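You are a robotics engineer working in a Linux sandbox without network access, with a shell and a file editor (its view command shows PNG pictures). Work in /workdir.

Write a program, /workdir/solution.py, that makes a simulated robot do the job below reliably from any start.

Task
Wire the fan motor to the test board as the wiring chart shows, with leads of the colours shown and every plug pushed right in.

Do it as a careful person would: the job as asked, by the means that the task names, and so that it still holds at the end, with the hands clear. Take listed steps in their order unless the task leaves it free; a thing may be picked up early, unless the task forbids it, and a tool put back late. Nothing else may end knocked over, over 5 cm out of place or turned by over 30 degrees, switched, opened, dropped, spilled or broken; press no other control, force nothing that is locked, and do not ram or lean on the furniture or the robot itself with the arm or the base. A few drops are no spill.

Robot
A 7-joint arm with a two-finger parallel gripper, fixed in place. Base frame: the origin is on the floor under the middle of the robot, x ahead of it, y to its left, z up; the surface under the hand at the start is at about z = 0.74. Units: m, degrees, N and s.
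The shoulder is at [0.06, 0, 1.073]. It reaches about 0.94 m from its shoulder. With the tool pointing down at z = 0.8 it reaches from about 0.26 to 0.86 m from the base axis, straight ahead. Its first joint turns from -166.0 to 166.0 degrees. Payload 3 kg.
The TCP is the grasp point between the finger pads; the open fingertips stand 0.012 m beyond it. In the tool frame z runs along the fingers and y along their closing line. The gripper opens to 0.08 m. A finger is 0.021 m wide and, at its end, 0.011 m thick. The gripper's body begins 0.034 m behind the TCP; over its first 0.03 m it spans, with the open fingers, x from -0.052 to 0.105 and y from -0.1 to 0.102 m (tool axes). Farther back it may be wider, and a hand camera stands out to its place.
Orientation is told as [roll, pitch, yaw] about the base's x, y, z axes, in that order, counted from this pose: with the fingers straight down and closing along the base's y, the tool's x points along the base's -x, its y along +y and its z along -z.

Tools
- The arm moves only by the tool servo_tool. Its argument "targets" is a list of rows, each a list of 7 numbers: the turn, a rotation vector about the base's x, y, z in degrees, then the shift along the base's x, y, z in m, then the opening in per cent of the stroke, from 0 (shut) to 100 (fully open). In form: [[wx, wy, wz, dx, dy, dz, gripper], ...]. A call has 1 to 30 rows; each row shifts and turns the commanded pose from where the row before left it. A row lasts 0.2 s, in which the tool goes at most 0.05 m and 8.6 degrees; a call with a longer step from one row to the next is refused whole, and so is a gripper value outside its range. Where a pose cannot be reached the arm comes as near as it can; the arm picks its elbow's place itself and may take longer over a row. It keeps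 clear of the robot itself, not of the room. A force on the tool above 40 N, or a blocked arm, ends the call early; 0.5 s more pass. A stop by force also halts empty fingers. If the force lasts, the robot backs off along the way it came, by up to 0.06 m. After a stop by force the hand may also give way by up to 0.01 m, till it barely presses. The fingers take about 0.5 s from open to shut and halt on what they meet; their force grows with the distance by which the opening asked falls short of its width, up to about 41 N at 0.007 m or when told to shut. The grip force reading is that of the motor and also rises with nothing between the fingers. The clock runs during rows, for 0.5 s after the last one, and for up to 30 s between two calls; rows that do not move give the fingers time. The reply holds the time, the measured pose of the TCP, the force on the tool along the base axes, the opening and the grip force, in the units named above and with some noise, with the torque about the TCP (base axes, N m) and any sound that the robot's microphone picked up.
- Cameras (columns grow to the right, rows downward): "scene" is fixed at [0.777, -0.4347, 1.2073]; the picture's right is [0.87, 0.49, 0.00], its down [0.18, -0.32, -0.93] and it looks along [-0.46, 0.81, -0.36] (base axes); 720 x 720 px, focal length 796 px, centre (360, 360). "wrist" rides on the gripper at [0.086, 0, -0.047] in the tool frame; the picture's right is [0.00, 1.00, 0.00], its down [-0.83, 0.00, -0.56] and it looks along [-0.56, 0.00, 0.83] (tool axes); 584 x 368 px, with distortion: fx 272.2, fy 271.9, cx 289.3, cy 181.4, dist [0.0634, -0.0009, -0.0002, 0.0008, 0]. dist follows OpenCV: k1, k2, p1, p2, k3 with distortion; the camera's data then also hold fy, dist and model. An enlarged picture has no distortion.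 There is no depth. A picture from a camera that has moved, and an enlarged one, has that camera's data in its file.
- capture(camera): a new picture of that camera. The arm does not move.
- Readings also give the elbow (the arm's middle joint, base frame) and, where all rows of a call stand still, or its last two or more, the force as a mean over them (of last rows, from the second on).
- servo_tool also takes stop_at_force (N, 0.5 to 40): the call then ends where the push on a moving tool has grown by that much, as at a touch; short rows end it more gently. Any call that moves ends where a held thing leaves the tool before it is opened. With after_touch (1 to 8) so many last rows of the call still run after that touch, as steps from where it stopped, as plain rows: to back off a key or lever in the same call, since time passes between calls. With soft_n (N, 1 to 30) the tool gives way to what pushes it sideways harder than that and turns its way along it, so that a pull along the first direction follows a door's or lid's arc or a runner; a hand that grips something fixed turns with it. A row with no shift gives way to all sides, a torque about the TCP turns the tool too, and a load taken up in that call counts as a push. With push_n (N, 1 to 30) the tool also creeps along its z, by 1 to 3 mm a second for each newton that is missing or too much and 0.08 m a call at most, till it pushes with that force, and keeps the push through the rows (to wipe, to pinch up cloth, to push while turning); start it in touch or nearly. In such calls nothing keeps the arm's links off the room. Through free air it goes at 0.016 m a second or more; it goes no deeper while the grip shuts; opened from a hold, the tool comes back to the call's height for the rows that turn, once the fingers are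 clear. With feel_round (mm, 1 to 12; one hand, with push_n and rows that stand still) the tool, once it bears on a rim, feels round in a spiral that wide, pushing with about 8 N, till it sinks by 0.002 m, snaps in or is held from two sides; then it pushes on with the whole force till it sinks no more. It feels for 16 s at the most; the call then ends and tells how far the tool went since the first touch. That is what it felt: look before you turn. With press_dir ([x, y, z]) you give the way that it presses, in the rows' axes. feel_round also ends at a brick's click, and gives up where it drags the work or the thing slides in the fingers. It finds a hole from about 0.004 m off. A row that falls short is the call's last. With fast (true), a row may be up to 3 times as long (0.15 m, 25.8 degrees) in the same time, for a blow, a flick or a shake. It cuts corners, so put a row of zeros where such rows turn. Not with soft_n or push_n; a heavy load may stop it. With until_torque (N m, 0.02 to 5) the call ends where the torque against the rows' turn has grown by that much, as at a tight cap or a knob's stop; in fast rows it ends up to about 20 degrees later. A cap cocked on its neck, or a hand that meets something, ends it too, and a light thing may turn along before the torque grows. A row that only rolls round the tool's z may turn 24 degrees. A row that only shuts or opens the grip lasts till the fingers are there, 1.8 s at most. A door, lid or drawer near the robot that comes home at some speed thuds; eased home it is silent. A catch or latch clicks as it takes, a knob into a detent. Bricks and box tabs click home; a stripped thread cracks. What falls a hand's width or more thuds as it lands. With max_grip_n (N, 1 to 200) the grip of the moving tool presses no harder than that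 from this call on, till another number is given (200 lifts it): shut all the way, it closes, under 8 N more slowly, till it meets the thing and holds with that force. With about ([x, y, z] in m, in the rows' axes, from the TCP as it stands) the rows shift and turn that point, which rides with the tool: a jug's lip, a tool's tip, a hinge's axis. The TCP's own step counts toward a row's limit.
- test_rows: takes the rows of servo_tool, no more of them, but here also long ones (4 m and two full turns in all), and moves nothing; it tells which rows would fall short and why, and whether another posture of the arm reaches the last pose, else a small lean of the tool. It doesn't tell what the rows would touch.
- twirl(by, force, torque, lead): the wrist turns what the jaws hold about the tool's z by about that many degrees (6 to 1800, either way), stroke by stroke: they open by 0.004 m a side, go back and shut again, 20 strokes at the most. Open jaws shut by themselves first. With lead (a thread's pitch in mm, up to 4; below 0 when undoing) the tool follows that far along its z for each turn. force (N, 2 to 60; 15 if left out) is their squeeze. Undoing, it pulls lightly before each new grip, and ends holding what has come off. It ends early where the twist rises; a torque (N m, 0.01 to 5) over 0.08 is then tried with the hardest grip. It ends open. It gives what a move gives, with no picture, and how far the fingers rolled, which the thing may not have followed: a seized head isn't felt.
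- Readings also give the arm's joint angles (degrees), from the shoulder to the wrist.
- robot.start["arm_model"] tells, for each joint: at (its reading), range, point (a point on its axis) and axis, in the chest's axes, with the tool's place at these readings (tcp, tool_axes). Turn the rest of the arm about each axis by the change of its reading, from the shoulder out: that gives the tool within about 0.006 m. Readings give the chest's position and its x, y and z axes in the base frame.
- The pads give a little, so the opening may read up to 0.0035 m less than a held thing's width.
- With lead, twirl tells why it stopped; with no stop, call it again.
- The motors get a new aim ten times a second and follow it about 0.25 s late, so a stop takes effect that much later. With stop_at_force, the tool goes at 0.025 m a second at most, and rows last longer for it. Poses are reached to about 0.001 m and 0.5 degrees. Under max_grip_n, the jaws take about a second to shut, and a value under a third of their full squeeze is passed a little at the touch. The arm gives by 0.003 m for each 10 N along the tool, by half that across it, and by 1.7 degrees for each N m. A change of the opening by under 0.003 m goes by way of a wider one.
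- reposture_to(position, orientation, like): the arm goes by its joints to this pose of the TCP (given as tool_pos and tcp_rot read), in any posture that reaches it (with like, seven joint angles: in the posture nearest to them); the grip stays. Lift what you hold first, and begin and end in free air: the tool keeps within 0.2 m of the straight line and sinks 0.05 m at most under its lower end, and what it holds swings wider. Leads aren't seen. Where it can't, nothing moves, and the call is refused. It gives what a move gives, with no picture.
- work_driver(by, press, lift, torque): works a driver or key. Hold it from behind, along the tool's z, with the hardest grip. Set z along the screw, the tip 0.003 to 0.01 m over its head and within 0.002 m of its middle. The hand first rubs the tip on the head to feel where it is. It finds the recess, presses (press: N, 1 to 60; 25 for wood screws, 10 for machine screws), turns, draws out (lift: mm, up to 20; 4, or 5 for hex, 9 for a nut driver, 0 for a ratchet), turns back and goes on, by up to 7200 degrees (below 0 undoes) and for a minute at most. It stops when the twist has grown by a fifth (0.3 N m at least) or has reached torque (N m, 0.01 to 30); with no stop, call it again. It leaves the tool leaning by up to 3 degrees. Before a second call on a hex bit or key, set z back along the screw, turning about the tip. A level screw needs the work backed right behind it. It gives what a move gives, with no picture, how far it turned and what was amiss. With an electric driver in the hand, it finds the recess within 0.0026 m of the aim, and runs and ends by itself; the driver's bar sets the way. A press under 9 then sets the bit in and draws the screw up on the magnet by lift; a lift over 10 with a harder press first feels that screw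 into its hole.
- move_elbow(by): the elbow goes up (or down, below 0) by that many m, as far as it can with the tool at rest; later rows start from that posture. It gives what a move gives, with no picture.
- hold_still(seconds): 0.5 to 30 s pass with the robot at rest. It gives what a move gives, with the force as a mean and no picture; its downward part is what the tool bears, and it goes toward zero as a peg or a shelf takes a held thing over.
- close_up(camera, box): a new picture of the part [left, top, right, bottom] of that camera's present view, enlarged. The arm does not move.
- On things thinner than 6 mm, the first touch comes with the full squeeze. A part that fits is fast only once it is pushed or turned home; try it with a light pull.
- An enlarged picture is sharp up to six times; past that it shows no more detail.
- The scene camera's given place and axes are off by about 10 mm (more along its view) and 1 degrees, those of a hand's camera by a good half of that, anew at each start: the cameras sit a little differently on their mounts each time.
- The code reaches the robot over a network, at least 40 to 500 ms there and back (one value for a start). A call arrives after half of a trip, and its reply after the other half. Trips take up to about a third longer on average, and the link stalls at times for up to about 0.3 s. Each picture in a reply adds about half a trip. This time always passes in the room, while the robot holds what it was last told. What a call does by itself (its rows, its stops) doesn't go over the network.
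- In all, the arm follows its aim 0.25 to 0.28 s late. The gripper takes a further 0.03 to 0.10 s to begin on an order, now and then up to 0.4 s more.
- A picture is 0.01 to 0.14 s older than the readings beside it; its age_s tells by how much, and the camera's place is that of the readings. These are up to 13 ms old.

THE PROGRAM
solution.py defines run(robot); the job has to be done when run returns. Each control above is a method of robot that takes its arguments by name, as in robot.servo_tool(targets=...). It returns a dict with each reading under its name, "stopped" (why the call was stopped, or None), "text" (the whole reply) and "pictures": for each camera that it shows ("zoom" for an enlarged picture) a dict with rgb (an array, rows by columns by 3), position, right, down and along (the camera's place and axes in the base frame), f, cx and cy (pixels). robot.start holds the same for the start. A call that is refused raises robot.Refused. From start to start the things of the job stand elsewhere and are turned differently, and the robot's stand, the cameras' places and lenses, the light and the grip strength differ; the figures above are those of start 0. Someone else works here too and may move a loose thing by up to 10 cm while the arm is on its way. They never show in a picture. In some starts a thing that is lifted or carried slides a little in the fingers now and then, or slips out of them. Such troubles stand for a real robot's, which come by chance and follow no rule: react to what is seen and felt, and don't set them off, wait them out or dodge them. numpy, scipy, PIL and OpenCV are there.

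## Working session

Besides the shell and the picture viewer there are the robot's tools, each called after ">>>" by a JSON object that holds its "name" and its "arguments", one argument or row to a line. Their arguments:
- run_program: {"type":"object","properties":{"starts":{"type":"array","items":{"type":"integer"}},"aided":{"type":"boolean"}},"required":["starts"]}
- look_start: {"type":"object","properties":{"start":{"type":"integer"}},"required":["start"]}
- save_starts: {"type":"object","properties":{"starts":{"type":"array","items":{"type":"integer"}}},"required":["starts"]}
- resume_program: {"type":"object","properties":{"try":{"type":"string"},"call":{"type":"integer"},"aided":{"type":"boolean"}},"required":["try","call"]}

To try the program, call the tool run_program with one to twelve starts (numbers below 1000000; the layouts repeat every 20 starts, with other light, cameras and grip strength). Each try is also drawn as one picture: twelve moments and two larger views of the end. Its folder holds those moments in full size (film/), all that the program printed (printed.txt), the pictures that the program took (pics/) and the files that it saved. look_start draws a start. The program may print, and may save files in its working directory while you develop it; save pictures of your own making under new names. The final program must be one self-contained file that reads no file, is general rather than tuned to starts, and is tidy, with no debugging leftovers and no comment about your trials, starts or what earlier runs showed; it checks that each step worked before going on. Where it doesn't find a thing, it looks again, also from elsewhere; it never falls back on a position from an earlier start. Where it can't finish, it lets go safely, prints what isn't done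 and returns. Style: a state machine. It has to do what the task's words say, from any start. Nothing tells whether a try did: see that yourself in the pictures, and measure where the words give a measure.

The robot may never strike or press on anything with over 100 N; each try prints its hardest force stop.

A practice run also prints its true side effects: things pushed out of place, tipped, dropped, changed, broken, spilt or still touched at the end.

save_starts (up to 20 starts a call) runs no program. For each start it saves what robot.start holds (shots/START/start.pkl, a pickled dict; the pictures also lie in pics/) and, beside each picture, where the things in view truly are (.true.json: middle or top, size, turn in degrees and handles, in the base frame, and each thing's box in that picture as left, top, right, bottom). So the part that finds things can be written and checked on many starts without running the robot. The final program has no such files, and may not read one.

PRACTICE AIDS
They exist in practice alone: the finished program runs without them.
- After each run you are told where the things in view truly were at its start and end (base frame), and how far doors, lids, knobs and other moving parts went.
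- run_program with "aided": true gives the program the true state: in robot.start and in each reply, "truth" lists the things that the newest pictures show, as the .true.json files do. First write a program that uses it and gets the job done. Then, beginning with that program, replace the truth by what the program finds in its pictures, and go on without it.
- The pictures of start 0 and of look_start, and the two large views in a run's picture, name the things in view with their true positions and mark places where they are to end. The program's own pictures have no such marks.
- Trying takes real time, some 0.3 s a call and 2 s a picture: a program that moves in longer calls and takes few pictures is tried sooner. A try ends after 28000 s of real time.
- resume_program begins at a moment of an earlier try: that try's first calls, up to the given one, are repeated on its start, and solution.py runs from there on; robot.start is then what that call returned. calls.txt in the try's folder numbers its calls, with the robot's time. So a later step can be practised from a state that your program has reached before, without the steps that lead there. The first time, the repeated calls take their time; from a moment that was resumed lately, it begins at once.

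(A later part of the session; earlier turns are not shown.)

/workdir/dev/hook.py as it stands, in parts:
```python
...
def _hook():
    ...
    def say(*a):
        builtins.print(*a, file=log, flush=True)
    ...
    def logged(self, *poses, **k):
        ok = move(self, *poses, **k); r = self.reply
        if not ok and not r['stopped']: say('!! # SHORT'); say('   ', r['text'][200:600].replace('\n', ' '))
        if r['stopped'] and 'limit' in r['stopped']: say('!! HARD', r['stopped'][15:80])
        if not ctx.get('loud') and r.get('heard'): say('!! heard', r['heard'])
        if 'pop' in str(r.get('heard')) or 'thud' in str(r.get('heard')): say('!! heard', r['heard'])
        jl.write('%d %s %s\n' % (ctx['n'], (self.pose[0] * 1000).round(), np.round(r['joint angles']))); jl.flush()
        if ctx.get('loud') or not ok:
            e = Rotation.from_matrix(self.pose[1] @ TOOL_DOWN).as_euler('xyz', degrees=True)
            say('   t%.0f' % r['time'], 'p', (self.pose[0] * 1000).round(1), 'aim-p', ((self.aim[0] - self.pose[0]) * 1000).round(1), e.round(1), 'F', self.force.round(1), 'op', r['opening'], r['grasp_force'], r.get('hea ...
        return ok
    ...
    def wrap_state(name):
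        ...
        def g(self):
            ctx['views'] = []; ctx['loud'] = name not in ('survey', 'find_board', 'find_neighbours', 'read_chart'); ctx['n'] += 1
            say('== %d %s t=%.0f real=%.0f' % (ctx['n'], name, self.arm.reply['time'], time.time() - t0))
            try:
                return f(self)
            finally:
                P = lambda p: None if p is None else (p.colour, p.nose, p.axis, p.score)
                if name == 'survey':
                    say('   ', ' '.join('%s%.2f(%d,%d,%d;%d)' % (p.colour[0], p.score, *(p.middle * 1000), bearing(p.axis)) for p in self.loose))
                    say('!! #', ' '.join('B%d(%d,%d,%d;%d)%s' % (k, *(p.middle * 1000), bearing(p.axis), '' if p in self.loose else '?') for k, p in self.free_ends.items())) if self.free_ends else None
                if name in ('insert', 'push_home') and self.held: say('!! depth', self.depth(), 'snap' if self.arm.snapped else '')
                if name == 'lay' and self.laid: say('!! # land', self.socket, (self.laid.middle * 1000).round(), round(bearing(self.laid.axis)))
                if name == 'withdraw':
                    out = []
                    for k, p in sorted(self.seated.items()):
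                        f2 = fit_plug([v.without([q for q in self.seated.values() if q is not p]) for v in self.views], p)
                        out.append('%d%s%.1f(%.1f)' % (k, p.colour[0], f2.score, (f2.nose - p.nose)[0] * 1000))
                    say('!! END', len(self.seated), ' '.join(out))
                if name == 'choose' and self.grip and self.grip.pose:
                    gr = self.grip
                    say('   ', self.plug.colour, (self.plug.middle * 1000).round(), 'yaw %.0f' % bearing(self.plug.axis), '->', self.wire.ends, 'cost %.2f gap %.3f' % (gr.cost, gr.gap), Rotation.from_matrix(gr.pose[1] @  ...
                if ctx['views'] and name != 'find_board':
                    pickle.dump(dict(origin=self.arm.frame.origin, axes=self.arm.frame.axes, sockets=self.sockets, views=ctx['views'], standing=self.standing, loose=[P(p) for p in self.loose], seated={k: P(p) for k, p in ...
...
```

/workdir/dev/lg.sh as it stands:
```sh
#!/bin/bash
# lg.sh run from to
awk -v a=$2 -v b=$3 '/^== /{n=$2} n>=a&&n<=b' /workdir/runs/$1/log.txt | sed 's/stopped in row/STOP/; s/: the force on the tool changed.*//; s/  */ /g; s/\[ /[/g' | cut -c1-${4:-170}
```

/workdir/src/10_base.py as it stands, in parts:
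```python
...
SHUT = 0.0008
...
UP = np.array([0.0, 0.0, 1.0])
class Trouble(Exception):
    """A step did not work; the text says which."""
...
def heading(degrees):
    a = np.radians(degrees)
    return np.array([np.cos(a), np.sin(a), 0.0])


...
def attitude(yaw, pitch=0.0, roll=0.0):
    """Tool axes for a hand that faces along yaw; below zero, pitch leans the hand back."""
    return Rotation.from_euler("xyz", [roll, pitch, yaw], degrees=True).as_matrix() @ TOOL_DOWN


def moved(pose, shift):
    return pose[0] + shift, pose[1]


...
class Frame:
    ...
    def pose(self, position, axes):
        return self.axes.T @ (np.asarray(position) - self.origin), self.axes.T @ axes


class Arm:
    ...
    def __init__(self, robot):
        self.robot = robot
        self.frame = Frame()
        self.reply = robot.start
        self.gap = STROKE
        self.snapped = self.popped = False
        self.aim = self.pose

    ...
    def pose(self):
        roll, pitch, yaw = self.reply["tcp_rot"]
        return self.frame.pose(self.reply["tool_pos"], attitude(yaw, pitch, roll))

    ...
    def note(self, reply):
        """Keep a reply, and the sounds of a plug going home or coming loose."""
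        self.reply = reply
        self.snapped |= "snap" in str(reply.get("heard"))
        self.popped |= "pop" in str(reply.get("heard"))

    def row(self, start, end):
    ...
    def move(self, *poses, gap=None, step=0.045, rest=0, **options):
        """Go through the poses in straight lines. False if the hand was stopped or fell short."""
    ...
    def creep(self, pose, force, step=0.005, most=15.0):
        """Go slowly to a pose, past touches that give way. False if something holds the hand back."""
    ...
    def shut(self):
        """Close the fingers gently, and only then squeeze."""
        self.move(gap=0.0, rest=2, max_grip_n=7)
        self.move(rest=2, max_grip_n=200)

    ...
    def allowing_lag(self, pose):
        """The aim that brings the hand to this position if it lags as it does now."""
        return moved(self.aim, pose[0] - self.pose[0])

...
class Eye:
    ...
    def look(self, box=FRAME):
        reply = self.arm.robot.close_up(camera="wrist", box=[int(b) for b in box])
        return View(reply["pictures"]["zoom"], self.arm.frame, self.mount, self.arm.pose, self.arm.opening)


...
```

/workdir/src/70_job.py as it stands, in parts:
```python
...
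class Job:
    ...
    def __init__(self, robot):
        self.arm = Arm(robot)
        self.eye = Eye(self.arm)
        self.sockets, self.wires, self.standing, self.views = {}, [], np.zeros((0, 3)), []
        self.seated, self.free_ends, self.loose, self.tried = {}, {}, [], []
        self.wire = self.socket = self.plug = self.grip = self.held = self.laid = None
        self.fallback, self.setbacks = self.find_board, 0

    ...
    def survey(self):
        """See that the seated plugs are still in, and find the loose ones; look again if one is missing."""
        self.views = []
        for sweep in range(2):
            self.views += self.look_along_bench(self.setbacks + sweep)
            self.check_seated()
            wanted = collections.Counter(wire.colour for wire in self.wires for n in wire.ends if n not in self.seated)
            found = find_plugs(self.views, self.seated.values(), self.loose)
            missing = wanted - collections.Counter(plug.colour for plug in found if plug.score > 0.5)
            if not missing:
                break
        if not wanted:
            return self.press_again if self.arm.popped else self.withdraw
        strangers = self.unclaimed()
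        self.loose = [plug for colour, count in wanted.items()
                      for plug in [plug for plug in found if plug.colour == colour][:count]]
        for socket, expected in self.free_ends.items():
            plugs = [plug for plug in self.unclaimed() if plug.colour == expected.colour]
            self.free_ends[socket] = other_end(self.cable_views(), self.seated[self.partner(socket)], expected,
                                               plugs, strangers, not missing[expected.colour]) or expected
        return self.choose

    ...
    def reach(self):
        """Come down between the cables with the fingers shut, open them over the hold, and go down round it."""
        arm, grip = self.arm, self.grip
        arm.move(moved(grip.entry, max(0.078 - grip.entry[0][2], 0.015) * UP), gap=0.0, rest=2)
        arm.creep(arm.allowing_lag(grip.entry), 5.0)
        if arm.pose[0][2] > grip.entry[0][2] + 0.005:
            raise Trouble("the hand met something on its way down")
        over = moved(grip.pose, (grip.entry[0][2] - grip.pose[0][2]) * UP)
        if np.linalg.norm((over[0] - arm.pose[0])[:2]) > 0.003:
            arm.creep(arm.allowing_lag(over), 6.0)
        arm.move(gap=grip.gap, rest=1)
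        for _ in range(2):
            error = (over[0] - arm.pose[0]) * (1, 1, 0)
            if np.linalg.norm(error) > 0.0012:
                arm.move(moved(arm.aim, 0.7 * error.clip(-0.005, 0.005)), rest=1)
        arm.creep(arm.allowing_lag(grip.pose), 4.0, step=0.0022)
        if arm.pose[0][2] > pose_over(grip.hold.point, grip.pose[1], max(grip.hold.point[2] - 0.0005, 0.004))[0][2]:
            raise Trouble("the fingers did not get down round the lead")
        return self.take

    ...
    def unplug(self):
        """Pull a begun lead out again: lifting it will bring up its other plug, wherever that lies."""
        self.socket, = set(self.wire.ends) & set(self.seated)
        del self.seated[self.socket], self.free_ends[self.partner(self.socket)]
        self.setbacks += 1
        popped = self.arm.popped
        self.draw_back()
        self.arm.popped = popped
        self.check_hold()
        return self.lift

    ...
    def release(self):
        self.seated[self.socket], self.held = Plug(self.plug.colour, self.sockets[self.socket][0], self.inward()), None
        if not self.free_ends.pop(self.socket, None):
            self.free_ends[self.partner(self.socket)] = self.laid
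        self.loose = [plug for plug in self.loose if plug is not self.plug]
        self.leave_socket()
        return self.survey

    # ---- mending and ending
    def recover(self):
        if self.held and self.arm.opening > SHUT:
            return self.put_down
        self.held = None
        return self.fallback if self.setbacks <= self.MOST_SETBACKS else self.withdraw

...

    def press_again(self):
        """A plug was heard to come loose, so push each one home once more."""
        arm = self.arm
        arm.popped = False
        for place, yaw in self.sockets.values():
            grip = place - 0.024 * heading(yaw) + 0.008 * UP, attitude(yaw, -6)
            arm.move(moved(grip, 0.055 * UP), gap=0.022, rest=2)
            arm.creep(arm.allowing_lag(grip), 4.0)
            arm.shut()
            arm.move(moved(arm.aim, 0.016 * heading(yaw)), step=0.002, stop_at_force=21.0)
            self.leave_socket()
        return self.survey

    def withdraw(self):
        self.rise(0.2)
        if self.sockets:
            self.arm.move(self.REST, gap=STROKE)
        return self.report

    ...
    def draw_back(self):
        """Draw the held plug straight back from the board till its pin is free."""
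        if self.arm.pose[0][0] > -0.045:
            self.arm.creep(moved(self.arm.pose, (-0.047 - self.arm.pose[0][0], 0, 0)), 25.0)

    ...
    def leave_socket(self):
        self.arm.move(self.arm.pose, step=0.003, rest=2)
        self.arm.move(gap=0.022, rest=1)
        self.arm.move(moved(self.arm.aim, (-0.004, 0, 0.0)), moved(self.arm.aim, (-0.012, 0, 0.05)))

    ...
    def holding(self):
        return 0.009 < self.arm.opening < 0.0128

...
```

>>> {"name": "resume_program", "arguments": {
  "try": "runs/015_start127",
  "call": 530
}}

```text
start 127: the program ran to its end; ended at 1144 s after 144 calls; force stops 1, the hardest at 42 N; side effects: none; picture: runs/016_start127/film.png
truly, at the start (base frame, m): red test lead middle [0.189, 0.433, 0.742]; red plug middle [0.277, 0.533, 0.746], turned -50.0 degrees; red plug middle [0.302, 0.502, 0.746], turned -50.0 degrees; yellow test lead middle [0.264, 0.351, 0.742]; yellow plug middle [0.323, 0.47, 0.746], turned -35.0 degrees; yellow plug middle [0.356, 0.447, 0.746], turned -35.0 degrees; red test lead middle [0.273, 0.277, 0.742]; red plug middle [0.347, 0.386, 0.746], turned -43.0 degrees; red plug middle [0.377, 0.359, 0.746], turned -43.0 degrees; black test lead middle [0.359, 0.208, 0.742]; black plug middle [0.418, 0.327, 0.746], turned -35.0 degrees; black plug middle [0.451, 0.304, 0.746], turned -35.0 degrees; red test lead middle [0.455, 0.18, 0.742]; red plug middle [0.519, 0.296, 0.746], turned -38.0 degrees; red plug middle [0.55, 0.271, 0.746], turned -38.0 degrees; yellow test lead middle [0.43, 0.095, 0.743]
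truly, at the end (base frame, m): red test lead middle [0.283, 0.414, 0.756]; red plug middle [0.341, 0.529, 0.785], turned -45.0 degrees; red plug middle [0.366, 0.501, 0.785], turned -45.0 degrees; yellow test lead middle [0.531, 0.182, 0.759]; yellow plug middle [0.685, 0.185, 0.785], turned 135.0 degrees; yellow plug middle [0.524, 0.346, 0.785], turned -45.0 degrees; red test lead middle [0.339, 0.357, 0.757]; red plug middle [0.394, 0.477, 0.785], turned -45.0 degrees; red plug middle [0.472, 0.398, 0.785], turned -45.0 degrees; black test lead middle [0.463, 0.233, 0.758]; black plug middle [0.498, 0.372, 0.785], turned -45.0 degrees; black plug middle [0.606, 0.264, 0.785], turned -45.0 degrees; red test lead middle [0.287, 0.415, 0.764]; red plug middle [0.42, 0.451, 0.785], turned 135.0 degrees; red plug middle [0.315, 0.555, 0.785], turned -45.0 degrees; yellow test lead middle [0.535, 0.166, 0.775]
```

```bash
cd /workdir; python3 dev/sm.py runs/016_start127; dev/lg.sh 016_start127 1 40 150
```

```text
##### runs/016_start127 == 26 withdraw t=1139 real=1000 4
3  red [-52 -469 6] yaw 12 -> (6, 12) cost 1.65 gap 0.027 [0 -11 4] [-56.1 -469.8 14.8] entry [6 9 14]  SHORT | not down round the lead. | HARD 2: the force on the tool passed its limit at 42 N (the reading
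7  red [-96 -473 9] yaw 33 -> (6, 12) cost 2.52 gap 0.017 [0 -1 33] [-98.3 -474.7 16.5] entry [13 12 14]  land 12 [-126. -304.    6.] 23  F d-2.8S d-2.8S  B6(-128,-303,6;25)
17  red [-128 -303 6] yaw 25 -> (6, 12) cost 0.13 gap 0.024 [0 -6 25] [-131.2 -304.7 14 ] entry [-1 -1 14]  F d-0.6S d-0.7S
END 14 1r0.7(-0.1) 2r0.8(-0.3) 3r0.8(-2.4) 4r0.8(-1.1) 5r0.7(-1.4) 6r0.7(0.2) 7r0.8(-0.4) 8b0.4(-1.6) 9y0.7(0.0) 10y0.7(0.1) 11b0.4(-0.8) 12r0.8(-0.1) 13y0.7(0.3) 14y0.5(-0.8)
== 1 find_board t=907 real=799
== 2 survey t=907 real=799
 r0.65(-51,-469,6;11) r0.62(-95,-472,9;41)
== 3 choose t=939 real=821
 red [-52. -469. 6.] yaw 12 -> (6, 12) cost 1.65 gap 0.027 [0. -11. 4.] [-56.1 -469.8 14.8] entry [6. 9. 14.] plug in 0.0
== 4 approach t=939 real=822
 t947 p [-49.7 -459.9 105.6] aim-p [-0.7 -0.5 -0.6] [-0.1 -11.1 3.9] F [0.5 0.2 -0.1] op 0.0799 0.0 
== 5 reach t=947 real=825
 t948 p [-49.3 -460.8 79.3] aim-p [-1.1 0.3 -1.3] [-0.2 -11.2 3.9] F [0.5 -0.2 -0.4] op 0.0 18.6 
 t951 p [-51.5 -460.3 28.1] aim-p [-0. 0.3 -0.5] [-0.2 -11.2 3.9] F [0.4 0.4 0.2] op 0.0 18.7 
 t952 p [-55. -468.6 28.3] aim-p [-1.1 -0.9 0. ] [-0.2 -11.1 4.2] F [3.2 4.3 0.6] op 0.0 18.3 
 t954 p [-54.3 -463.4 28. ] aim-p [-1.8 -6.2 0.3] [-0.4 -11. 4.9] F [0.3 8.3 1.2] op 0.025 0.2 
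!! # SHORT
 , 30.8, 14.8, -56.5] elbow: [0.2866, 0.1035, 1.2826] joints allow a turn about the tool's z of: [200.0, -220.0] chest position: [-0.0003, 0.0004, 1.0
 t955 p [-54.9 -466.1 27.5] aim-p [0. 0. 0.] [-0.4 -10.9 4.8] F [4. 15.5 1.8] op 0.0242 0.0 
 t956 p [-54.9 -468.3 27.6] aim-p [-0.8 -0.5 -0.1] [-0.4 -10.9 4.9] F [5.2 16.2 2. ] op 0.0242 0.2 
 t957 p [-54.1 -464.7 26. ] aim-p [-1.7 -4.2 0.7] [-1.1 -11. 5.6] F [0.6 8.4 2.6] op 0.0253 0.1 STOP 4
 t958 p [-53.6 -462.3 24.7] aim-p [-2.2 -6.6 1. ] [-1.6 -11.2 6. ] F [-0.6 6.5 3.7] op 0.026 0.0 STOP 4
!! Setback: the fingers did not get down round the lead.
== 6 survey t=958 real=837
!! HARD 2: the force on the tool passed its limit at 42 N (the readings a
 t960 p [-58.8 -458.1 64.9] aim-p [0. 0. 0.] [0.1 -10. 5.9] F [-0.6 0.8 0.8] op 0.0269 0.0 STOP 2: the force on the tool passed its limit at 42 N (the
 r0.74(-52,-470,6;14) r0.66(-96,-473,9;33)
== 7 choose t=975 real=850
 red [-96. -473. 9.] yaw 33 -> (6, 12) cost 2.52 gap 0.017 [0. -1. 33.] [-98.3 -474.7 16.5] entry [13. 12. 14.] plug in 0.0
== 8 approach t=975 real=851
 t982 p [-82.8 -463.5 103.8] aim-p [-2.1 1.1 1.2] [0.2 -0.5 33.1] F [0.2 -0.6 -0.2] op 0.0798 0.1 
== 9 reach t=982 real=854
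 t983 p [-83.3 -463. 76.4] aim-p [-1.6 0.6 1.6] [0.1 -0.5 33. ] F [0.3 -0.1 -0.5] op 0.0002 20.7 
 t986 p [-86.7 -462.4 30.6] aim-p [0. 0.5 1.6] [0.1 -0.5 33. ] F [0.4 0.3 -0.2] op 0.0002 21.6 
 t987 p [-97.5 -475. 30.8] aim-p [-0.7 0.7 1.3] [0.1 -0.6 33. ] F [-0.6 -0. 0.5] op 0.0002 21.0 
 t988 p [-97.5 -474.9 30.7] aim-p [-0.8 0.7 1.4] [0.1 -0.6 33. ] F [0.1 -0. 0.1] op 0.0171 0.1 
 t990 p [-98.2 -473.8 17.3] aim-p [-0.9 -0.3 0.6] [-0. -0.6 33.1] F [2.6 -0.1 1.5] op 0.0173 0.5 
== 10 take t=990 real=859
 t991 p [-98.4 -474. 17. ] aim-p [-0.7 -0.1 0.9] [0.1 -0.4 33.1] F [1.4 -0.1 1.4] op 0.0115 9.3 
 t992 p [-98.3 -474.6 17.1] aim-p [-0.8 0.5 0.8] [0.2 -0.6 33.2] F [0.8 0.5 1.1] op 0.0109 26.7 
== 11 lift t=992 real=864
 t994 p [-99.1 -474.4 36.1] aim-p [0.1 0.4 1.8] [0.2 -0.6 33.2] F [-0.5 0.4 0.3] op 0.0108 26.7 
 t998 p [-99.7 -474.6 119. ] aim-p [-0.3 0.5 1. ] [0.2 28.4 33. ] F [-0.1 0.6 -0.1] op 0.0108 26.7 
 t1002 p [-98.6 -473.1 199.8] aim-p [0. 0. 0.] [0.1 27.9 26.1] F [0.7 1.6 -3.7] op 0.0108 27.1 STOP 7
 t1003 p [-98.9 -473.1 204.6] aim-p [0. 0. 0.] [0.4 28. 25.5] F [1.3 1.5 -3.7] op 0.0108 27.1 STOP 1
 t1004 p [-98.8 -473.5 207. ] aim-p [0. 0. 0.] [0.2 27.7 25.6] F [2.9 2.6 -5.8] op 0.0108 27.0 STOP 1
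 t1008 p [-90.8 -474.9 121.1] aim-p [0.8 0.8 -1.1] [0.1 -31.4 33.2] F [1.3 -0.6 -0.8] op 0.0108 26.8 
 t1017 p [-90.6 -475.1 321.9] aim-p [0.6 1.1 -1.9] [0.3 -31.5 16.6] F [0.1 0. -0.3] op 0.0108 26.6 
 t1026 p [-90.9 -475.4 531.7] aim-p [0.9 1.3 -1.7] [0.3 -11.9 0.1] F [-0.1 0.3 -1.2] op 0.0108 26.8 
== 12 lay t=1026 real=909
 t1029 p [-191.2 -367.9 551.1] aim-p [1.2 1. -1.1] [0.1 10.4 -0.2] F [0.3 0.3 -0.7] op 0.0108 26.7 
 t1032 p [-191.1 -267.6 551.5] aim-p [1.1 0.7 -1.5] [0.2 10.4 -0.2] F [0.1 0.5 0.9] op 0.0108 27.3 
 t1035 p [-90.8 -307.5 541.4] aim-p [0.4 0.7 -1.4] [0.1 -5.4 -0.1] F [0.1 0.4 -1.1] op 0.0108 26.8 
 t1040 p [-86.3 -426.4 150.5] aim-p [0.8 1. -2.4] [-0. -5.8 -0.1] F [0.4 -0.6 -0.5] op 0.0108 26.9 
 t1044 p [-48.5 -450.6 82.7] aim-p [1.4 1.6 -1.9] [0.1 -5.7 -0.1] F [-0.6 0.7 0.2] op 0.0108 27.1 
!! # land 12 [-126. -304. 6.] 23
== 13 insert t=1044 real=925
 t1046 p [-49.1 -450.6 54.5] aim-p [0.9 1.6 -1.7] [-0. -5.7 -0.1] F [-0.5 -0.2 -1.1] op 0.0108 26.6 
 t1047 p [-44.4 -450.1 54.6] aim-p [1.2 1.1 -1.8] [0.1 -5.7 -0.1] F [-1.3 0.3 0. ] op 0.0108 27.3 
 t1048 p [-38. -448.7 52.8] aim-p [1. 0.9 -1.8] [0.1 -5.7 0. ] F [0.2 0.6 0.7] op 0.0108 27.5 
 t1049 p [-34.3 -448.5 53.8] aim-p [0. 0.7 -2.8] [0.1 -5.8 0. ] F [-1. 0.1 1.3] op 0.0108 27.1 STOP 3
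!! # F
!! depth -0.0028491476900247238 snap
== 14 push_home t=1053 real=934
 t1054 p [-18.9 -448. 54.5] aim-p [0. 0. 0.] [0.8 -5.2 -0.2] F [-0.9 0. -0.2] op 0.0108 26.9 
 t1056 p [-18.9 -448. 54.5] aim-p [-0. 0.1 0. ] [1. -4.8 -0.2] F [-0.4 0.5 0.2] op 0.0108 27.3 STOP 6
!! depth -0.0028337822578057012 snap
== 15 release t=1056 real=936
 t1057 p [-18.9 -448. 54.5] aim-p [0. 0. 0.] [1. -4.8 -0.2] F [-0.6 0.2 -0.4] op 0.0108 26.8 
 t1058 p [-18.9 -448. 54.6] aim-p [0. 0. -0.1] [1. -4.8 -0.2] F [-0.1 0.3 -0.1] op 0.0219 0.0 
 t1059 p [-30. -448.5 104.9] aim-p [-0.9 0.5 -0.4] [1. -4.8 -0.2] F [0.2 -0.2 -0.5] op 0.0219 0.1 
== 16 survey t=1059 real=938
 r0.86(-128,-303,6;25)
!! # B6(-128,-303,6;25)
== 17 choose t=1074 real=948
 red [-128. -303. 6.] yaw 25 -> (6, 12) cost 0.13 gap 0.024 [0. -6. 25.] [-131.2 -304.7 14. ] entry [-1. -1. 14.] plug in 0.0
== 18 approach t=1074 real=949
 t1080 p [-131.6 -305.9 105.7] aim-p [-1. 0.6 -0.7] [-0.1 -6. 25.1] F [0.4 -0.9 -0.3] op 0.08 0.1 
== 19 reach t=1080 real=951
 t1081 p [-131.7 -305.8 79.1] aim-p [-0.9 0.5 -1.1] [-0. -5.8 25.1] F [0.2 -0.1 -0.2] op 0.0 19.7 
 t1084 p [-131.4 -306.1 27.4] aim-p [-2.1 1.4 -0.4] [-0. -5.8 25.1] F [0.1 0.4 0.1] op 0.0 20.0 
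 t1085 p [-131.4 -306.1 27.4] aim-p [-2. 1.3 -0.4] [-0. -5.8 25.1] F [-0. 0.1 -0.3] op 0.0241 0.1 
 t1086 p [-131.2 -304.8 27.3] aim-p [-2.2 1. -0.3] [-0. -5.8 25.1] F [0.8 0.6 -0.3] op 0.0241 0.1 
 t1088 p [-131.8 -304.7 14.5] aim-p [-1.6 1. -0.7] [-0. -5.8 25.1] F [-0.5 0.1 -0.1] op 0.0241 0.0 
== 20 take t=1088 real=955
 t1090 p [-131.7 -304.6 14.6] aim-p [-1.7 0.9 -0.8] [-0. -5.8 25.1] F [-0.1 0.2 -0. ] op 0.0112 9.5 
 t1091 p [-131.7 -304.6 14.6] aim-p [-1.7 0.9 -0.8] [-0. -5.8 25.1] F [0. 0.1 -0.1] op 0.0109 27.2 
== 21 carry t=1091 real=958
 t1092 p [-132.2 -304.9 34. ] aim-p [-1.2 1.2 -0.2] [-0. -5.8 25.1] F [-0. 0.7 0.1] op 0.0109 26.8 
 t1098 p [-131. -303.9 160.9] aim-p [-2.4 0.2 0. ] [-0. -5.8 25.1] F [0.1 0. -0.6] op 0.0109 27.1 
 t1103 p [-131.7 -185.6 161.2] aim-p [-1.7 0.6 -0.3] [-0.1 -5.8 0. ] F [-0.6 0.2 -0.6] op 0.0109 26.9 
 t1108 p [-45.3 -185.8 81.4] aim-p [-2.4 0.8 0.2] [-0.1 -5.8 0. ] F [0.3 0.1 0.4] op 0.0109 27.1 
== 22 insert t=1108 real=976
 t1110 p [-46.2 -185.8 53.2] aim-p [-2.6 0.8 0.4] [-0.1 -5.8 0. ] F [0.3 -0.1 -0.9] op 0.0109 27.0 
 t1111 p [-41. -185.6 54. ] aim-p [-2.8 0.6 -0.4] [-0.1 -5.7 0. ] F [-0.4 -1.1 -0.7] op 0.0109 27.2 
 t1112 p [-38.9 -184.8 53.7] aim-p [-2.6 0.4 -0.5] [-0.1 -5.7 0. ] F [-0.2 -0.5 -0.6] op 0.0109 27.0 
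 t1113 p [-33.4 -184.6 53. ] aim-p [0. 0.2 0.2] [-0.1 -5.8 0. ] F [-0.4 0.2 0.7] op 0.0109 26.7 STOP 3
!! # F
!! depth -0.0006475243343823517 snap
== 23 push_home t=1117 real=986
 t1118 p [-17.3 -184.1 54.3] aim-p [0. 0. 0.] [-0.1 -4.7 0.3] F [-0.8 0.4 -0.3] op 0.0109 26.9 
 t1119 p [-17.3 -183.9 54.3] aim-p [0. -0.1 0. ] [-0.2 -4.5 0.3] F [-0.1 -0.5 -0.5] op 0.0109 27.2 STOP 5
!! depth -0.0006785201567237852 snap
== 24 release t=1119 real=988
 t1120 p [-17.3 -183.9 54.3] aim-p [0. 0. 0.] [-0.2 -4.5 0.3] F [-0.6 -0. -0.4] op 0.0109 26.9 
 t1122 p [-17.3 -183.9 54.3] aim-p [0. 0. 0.] [-0.2 -4.5 0.3] F [0.1 0.1 0.1] op 0.022 0.1 
 t1123 p [-29.7 -183.8 103.9] aim-p [0.4 -0.1 0.4] [-0.1 -4.5 0.3] F [-0.6 -0.4 -0.2] op 0.022 0.1 
== 25 survey t=1123 real=989
 
== 26 withdraw t=1139 real=1000
 t1142 p [-214. -598.8 199.3] aim-p [0.3 -1.2 0.7] [0.2 18.8 0.2] F [0. -0.6 -0.5] op 0.0799 0.1 
 t1144 p [-160.2 -259.5 399.5] aim-p [0.2 -0.5 0.5] [-0.2 0.1 0.2] F [-0.2 -0.9 -0.4] op 0.0799 0.0 
!! END 14 1r0.7(-0.1) 2r0.8(-0.3) 3r0.8(-2.4) 4r0.8(-1.1) 5r0.7(-1.4) 6r0.7(0.2) 7r0.8(-0.4) 8b0.4(-1.6) 9y0.7(0.0) 10y0.7(0.1) 11b0.4(-0.8) 12r0.8(-0
```

```bash
cd /workdir; dev/lg.sh 015_start132 11 13 150; dev/lg.sh 015_start127 30 32 150;  dev/lg.sh 015_start128 58 60 150; grep -A6 ' unplug' runs/014_start1{40,26}/log.txt | cut -c1-220; grep -A70 ' press_again' runs/014_start140/log.txt | grep STOP -i | sed 's/stopped in row/STOP/; s/: the force on the tool changed.*//; s/  */ /g; s/\[ /[/g' | head -20
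```

```text
== 11 insert t=114 real=87
 t116 p [-46.7 -111.3 52.9] aim-p [-1.9 0.3 -0.3] [-0.1 -6.1 0.1] F [0.5 -0.2 -0.9] op 0.0111 38.9 
 t117 p [-41.7 -111.3 52. ] aim-p [-2. 0.3 0.6] [-0.1 -6. 0. ] F [0.8 -0.8 -0.5] op 0.0111 38.9 
 t118 p [-38.2 -111.7 52.4] aim-p [-2.5 0.9 0.8] [-0.1 -6.1 0. ] F [-0.3 0.1 -1.8] op 0.0111 39.2 
 t120 p [-22.2 -111.7 53. ] aim-p [-0. 1.4 0.4] [-0.1 -6.1 0. ] F [2.7 -0.1 0. ] op 0.0111 39.3 snap STOP 5
!! depth -0.005513673730607019 snap
== 12 push_home t=120 real=93
 t120 p [-22.6 -111.8 53. ] aim-p [0.4 0.1 0. ] [0. -6.1 0.2] F [3.1 2. -0.6] op 0.0111 39.3 
 t123 p [-17.4 -112. 53. ] aim-p [-0. 0.3 0. ] [-0.2 -5.8 0.2] F [-1.1 0.3 0. ] op 0.0111 39.0 STOP 8
!! depth -0.0007450195707359471 snap
== 13 release t=123 real=96
 t124 p [-17.4 -112. 53. ] aim-p [0. 0. 0.] [-0.1 -5.7 0.3] F [-2.8 1.9 0.6] op 0.0111 39.5 
 t125 p [-16.4 -112.9 53.2] aim-p [-1. 1. -0.2] [-0.1 -5.7 0.3] F [-0.4 0.2 0.2] op 0.0219 0.1 
 t126 p [-29.1 -112.4 103.1] aim-p [-0.3 0.4 -0.1] [-0.1 -5.8 0.3] F [1.3 -0.2 0.3] op 0.0219 0.1 
== 30 insert t=253 real=190
 t254 p [-45.8 -74.7 52.8] aim-p [-2.9 0.7 -0.1] [-0.1 -5.9 0. ] F [-0.5 -0.4 0.5] op 0.0109 26.8 
 t255 p [-41.7 -75.7 51.7] aim-p [-2. 1.7 1. ] [-0.1 -5.9 0. ] F [0.7 -0.3 0.7] op 0.0109 27.3 
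 t256 p [-38.3 -73.8 53.2] aim-p [-2.4 1.5 0.5] [-0.1 -5.9 0. ] F [0.2 -0.2 0. ] op 0.0109 26.9 
 t258 p [-20. -72.9 53. ] aim-p [0. 0.4 0.3] [-0. -6. 0.] F [5.3 2.8 -1.5] op 0.0109 27.3 snap STOP 5
!! depth -0.003277086103030699 snap
== 31 push_home t=258 real=195
 t259 p [-19.9 -73. 53. ] aim-p [-0.1 0.1 0. ] [0. -6. 0.1] F [2.8 0.8 -1.5] op 0.0109 27.0 
 t261 p [-16.2 -72.8 53.1] aim-p [0. -0.1 -0.1] [-0. -5.8 0.1] F [-2.5 2.3 0.9] op 0.0109 26.9 STOP 8
!! depth 0.0004438367012379303 snap
== 32 release t=261 real=197
 t262 p [-16.2 -72.8 53.1] aim-p [0. 0. 0.] [-0. -5.8 0.1] F [-3.3 2.1 0.2] op 0.0109 26.9 
 t264 p [-16.2 -72.8 53.1] aim-p [0. 0. 0.] [0. -5.9 0. ] F [-0.4 -0.1 -0. ] op 0.0219 0.1 
 t265 p [-28.4 -73.5 101.8] aim-p [0.2 0.7 1.3] [0. -5.9 0. ] F [-0.2 -1.1 -0.5] op 0.0219 0.0 
== 58 insert t=583 real=419
 t585 p [-52.1 -2.5 51.9] aim-p [-1.4 2.5 1.2] [0.1 -6.2 -0.2] F [-0.8 1.1 -1.1] op 0.0106 41.3 
 t586 p [-46.5 -1.7 51. ] aim-p [-2.1 1.7 2.1] [-0. -6.2 -0.2] F [1.2 -0.2 -0.2] op 0.0106 40.7 
 t587 p [-43.5 -1. 53.1] aim-p [-2.2 2.6 2.1] [0.1 -6.1 -0.2] F [-0. 0.4 -0.4] op 0.0106 41.0 
 t589 p [-27.3 0.8 53.4] aim-p [-0.1 1.5 1.8] [0.1 -6.2 -0.1] F [4.8 1.1 -1.5] op 0.0106 41.1 snap STOP 5
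!! depth -0.00572843793293008 snap
== 59 push_home t=589 real=425
 t590 p [-27.3 0.7 53.2] aim-p [-0. 0.1 0.2] [0.2 -6.4 0.1] F [-0.7 3.7 2.4] op 0.0106 41.4 
 t592 p [-23.4 0.8 53.3] aim-p [-0. 0.1 0.1] [0.2 -6.3 -0. ] F [-2.9 1.9 2.9] op 0.0106 41.2 STOP 7
!! depth -0.0018251709392881552 snap
== 60 release t=592 real=427
 t594 p [-23.5 0.7 53.2] aim-p [0.1 0.1 0.1] [0.2 -6.3 0.1] F [-4.4 3.6 3.4] op 0.0106 41.1 
 t595 p [-23.4 0.6 53.2] aim-p [-0. 0.1 0.1] [0.2 -6.3 0.1] F [-0.1 0.1 -0.2] op 0.0219 0.0 
 t597 p [-35.1 -2.6 101.1] aim-p [-0.3 3.3 2.2] [0.2 -6.3 0.1] F [-0.7 -0. -0.6] op 0.0219 0.2 
runs/014_start140/log.txt:== 56 unplug t=530 real=898
runs/014_start140/log.txt-!! heard pop
runs/014_start140/log.txt-   t532 p [ -46.5 -413.7   53. ] aim-p [-0.5  1.2  0.1] [-0.2 -5.7  0. ] F [-0.4 -0.4  0.1] op 0.0109 33.0 pop 
runs/014_start140/log.txt-== 57 lift t=532 real=902
runs/014_start140/log.txt-   t533 p [ -45.8 -413.9   73.3] aim-p [-1.2  1.4 -0.2] [-0.2 -5.7  0. ] F [-0.   0.6 -0.3] op 0.0109 32.5  
runs/014_start140/log.txt-   t537 p [ -98.3 -414.3  120. ] aim-p [-1.7  1.8 -0. ] [ 0.  28.2  0. ] F [ 0.4 -0.4 -0.2] op 0.0109 32.6  
runs/014_start140/log.txt-   t546 p [-100.  -413.3  320.6] aim-p [ 0.   0.8 -0.6] [ 0.  28.2  0. ] F [-0.5 -0.9 -0.2] op 0.0109 32.4  
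--
runs/014_start126/log.txt:== 56 unplug t=684 real=1073
runs/014_start126/log.txt-!! heard pop
runs/014_start126/log.txt-   t686 p [-44.7 -72.7  53.5] aim-p [-2.3 -0.8 -0.2] [ 0.  -5.9  0.1] F [ 1.1 -0.4 -0.3] op 0.0108 20.3 pop 
runs/014_start126/log.txt-== 57 lift t=686 real=1078
runs/014_start126/log.txt-   t688 p [-44.5 -72.4  73.3] aim-p [-2.5 -1.  -0. ] [ 0.  -5.9  0.1] F [ 0.2  0.4 -0.2] op 0.0108 19.7  
runs/014_start126/log.txt-   t691 p [-97.3 -72.9 119.7] aim-p [-2.7 -0.5  0.3] [-0.1 27.9  0.1] F [0.1 0.1 0.3] op 0.0108 19.9  
runs/014_start126/log.txt-   t700 p [-97.5 -72.8 319.9] aim-p [-2.5 -0.7  0.1] [-0.1 27.9  0.1] F [-0.3 -0.4 -0.5] op 0.0108 20.1  
 t1754 p [-25. -0.1 48.9] aim-p [-0. 2.8 0.4] [0.1 -5.3 -0.4] F [-0.4 -1.1 0. ] op 0.0111 33.0 STOP 5
 t1766 p [-22.3 -37.3 52.5] aim-p [-0. 2.2 1.1] [0.2 -5.2 -0.5] F [-0.6 -0.1 0.1] op 0.0108 32.6 STOP 6
 t1779 p [-22.7 -74.8 51.9] aim-p [-0. 0.9 1.1] [-0.1 -5.1 0. ] F [0.2 3.6 0.2] op 0.0106 32.7 STOP 6
 t1792 p [-24.2 -111.4 52.5] aim-p [-0. 2.9 0.4] [-0.1 -5. -0.4] F [-1.6 -1.1 -0.2] op 0.0108 32.7 STOP 5
 t1805 p [-20.9 -148.6 51.1] aim-p [-0. 2.4 1. ] [0.1 -4.9 -0.3] F [-0.8 -0.1 1.3] op 0.0108 33.2 STOP 5
 t1818 p [-23.7 -185.3 53.1] aim-p [-0. 3.4 0.4] [0.2 -4.9 -0.4] F [-1.1 0.1 0.4] op 0.0108 32.7 STOP 5
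 t1832 p [-23.2 -221.9 54.8] aim-p [-0. 4. 1.5] [-0.1 -4.7 -0.9] F [2.2 -3.2 0.1] op 0.0106 31.4 STOP 6
 t1844 p [-23.1 -258.9 54.1] aim-p [-0. 2.7 0.5] [-0.1 -4.8 -0.7] F [-2. -2.6 -0.4] op 0.0109 32.9 STOP 6
 t1857 p [-24.9 -296.7 52.8] aim-p [-0. 1.3 0.3] [0.3 -5.1 -0.1] F [-1.1 0.1 -0.3] op 0.0109 31.5 STOP 5
```

```bash
cd /workdir; python3 - <<'E'
import glob,re,numpy as np
for f in sorted(glob.glob('runs/01[2-6]_*/log.txt')):
    B=re.split(r'(?m)^== ',open(f).read())
    for i,b in enumerate(B):
        if b.split()[1:2]==['reach']:
            F=[np.linalg.norm([float(x) for x in m.split()]) for m in re.findall(r' F \[(.*?)\]',b)]
            if F and max(F)>4:print(f[5:17],b.split()[0],np.round(F,1),re.findall('Setback: (.*)',b+B[i+1]))
E
grep -h HARD runs/01[2-6]_*/log.txt
```

```text
013_start120 139 [0.3 0.5 0.8 0.1 1.5 5.6] []
014_start124 121 [0.6 0.5 2.5 5.7 5.9 3.2] []
015_start127 121 [0.5 0.7 1.4 3.7 5.6 4.4 2.3 2.4] ['the fingers did not get down round the lead.']
015_start128 121 [0.3 1.7 0.5 0.4 0.9 0.7 2.4 5.1] ['the fingers did not close on what they should.']
015_start130 74 [0.5 0.6 0.3 1.8 2.3 4. ] []
016_start127 5 [ 0.7  0.6  5.4  8.4 16.1 17.1  8.8  7.5] ['the fingers did not get down round the lead.']
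!! HARD 2: the force on the tool passed its limit at 42 N (the readings a
```

```bash
cd /workdir; python3 - <<'E'
p='src/10_base.py';s=open(p).read()
s=s.replace("self.snapped = self.popped = False","self.snapped = False")
s=s.replace('''"""Keep a reply, and the sounds of a plug going home or coming loose."""''','''"""Keep a reply, and the sound of a plug going home."""''')
s=s.replace('''        self.popped |= "pop" in str(reply.get("heard"))\n''','')
open(p,'w').write(s)
p='src/70_job.py';s=open(p).read()
s=s.replace('''        popped = self.arm.popped
        self.draw_back()
        self.arm.popped = popped
''','''        self.draw_back()
''')
s=s.replace("return self.press_again if self.arm.popped else self.withdraw","return self.press_again if self.unpressed else self.withdraw")
s=s.replace('''        self.seated, self.free_ends, self.loose, self.tried = {}, {}, [], []
''','''        self.seated, self.free_ends, self.loose, self.tried, self.unpressed = {}, {}, [], [], []
''')
s=s.replace('''        self.loose = [plug for plug in self.loose if plug is not self.plug]
        self.leave_socket()
''','''        self.loose = [plug for plug in self.loose if plug is not self.plug]
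        self.unpressed = sorted(self.seated)
        self.leave_socket()
''')
a=s.index('    def press_again(self):');b=s.index('    def withdraw(self):')
s=s[:a]+'''    def press_again(self):
        """A tug on a cable can draw a plug out a little, so push each one home once more."""
        arm = self.arm
        place, yaw = self.sockets[self.unpressed.pop()]
        grip = place - 0.022 * heading(yaw) + 0.008 * UP, attitude(yaw, -6)
        arm.move(moved(grip, 0.045 * UP), gap=0.022, rest=2)
        arm.creep(arm.allowing_lag(moved(grip, 0.022 * UP)), 4.0)
        if arm.creep(arm.allowing_lag(grip), 4.0):
            arm.shut()
            if self.holding():
                arm.move(moved(arm.aim, 0.016 * heading(yaw)), step=0.002, stop_at_force=21.0)
        self.leave_socket()
        return self.press_again if self.unpressed else self.survey

'''+s[b:]
s=s.replace('''        arm.move(gap=grip.gap, rest=1)
        for _ in range(2):
''','''        arm.move(gap=grip.gap, rest=1)
        if np.linalg.norm(arm.force) > 7.0:
            raise Trouble("the fingers have no room to open")
        for _ in range(2):
''')
s=s.replace('''        if self.held and self.arm.opening > SHUT:
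            return self.put_down
        self.held = None
''','''        """Put down what is held, ease the hand out from among the leads, and take a new look."""
        arm = self.arm
        if self.held and arm.opening > SHUT:
            return self.put_down
        self.held = None
        arm.move(arm.pose, rest=1)
        arm.creep(moved(arm.aim, max(0.09 - arm.aim[0][2], 0.0) * UP), 6.0)
''')
open(p,'w').write(s)
p='dev/hook.py';s=open(p).read()
s=s.replace("if name == 'lay' and","if name == 'press_again': say('!! # P%d' % (len(self.unpressed) + 1), ctx.get('trav'))\n                if name == 'lay' and")
s=s.replace("ok = move(self, *poses, **k); r = self.reply","p0 = self.pose[0]; ok = move(self, *poses, **k); r = self.reply\n        if k.get('stop_at_force') == 21.0: ctx['trav'] = round(float(self.pose[0][0] - p0[0]) * 1000, 1)")
s=s.replace("ctx['views'] = []; ctx['loud']","ctx['views'] = []; ctx['trav'] = None; ctx['loud']")
open(p,'w').write(s)
E
grep -n popped src/*.py dev/hook.py; sed -i 's/\[:130\]/[:130]/' dev/sm.py; cat src/*.py dev/hook.py > solution.py; python3 -c "import solution"
```

```text
(no output)
```

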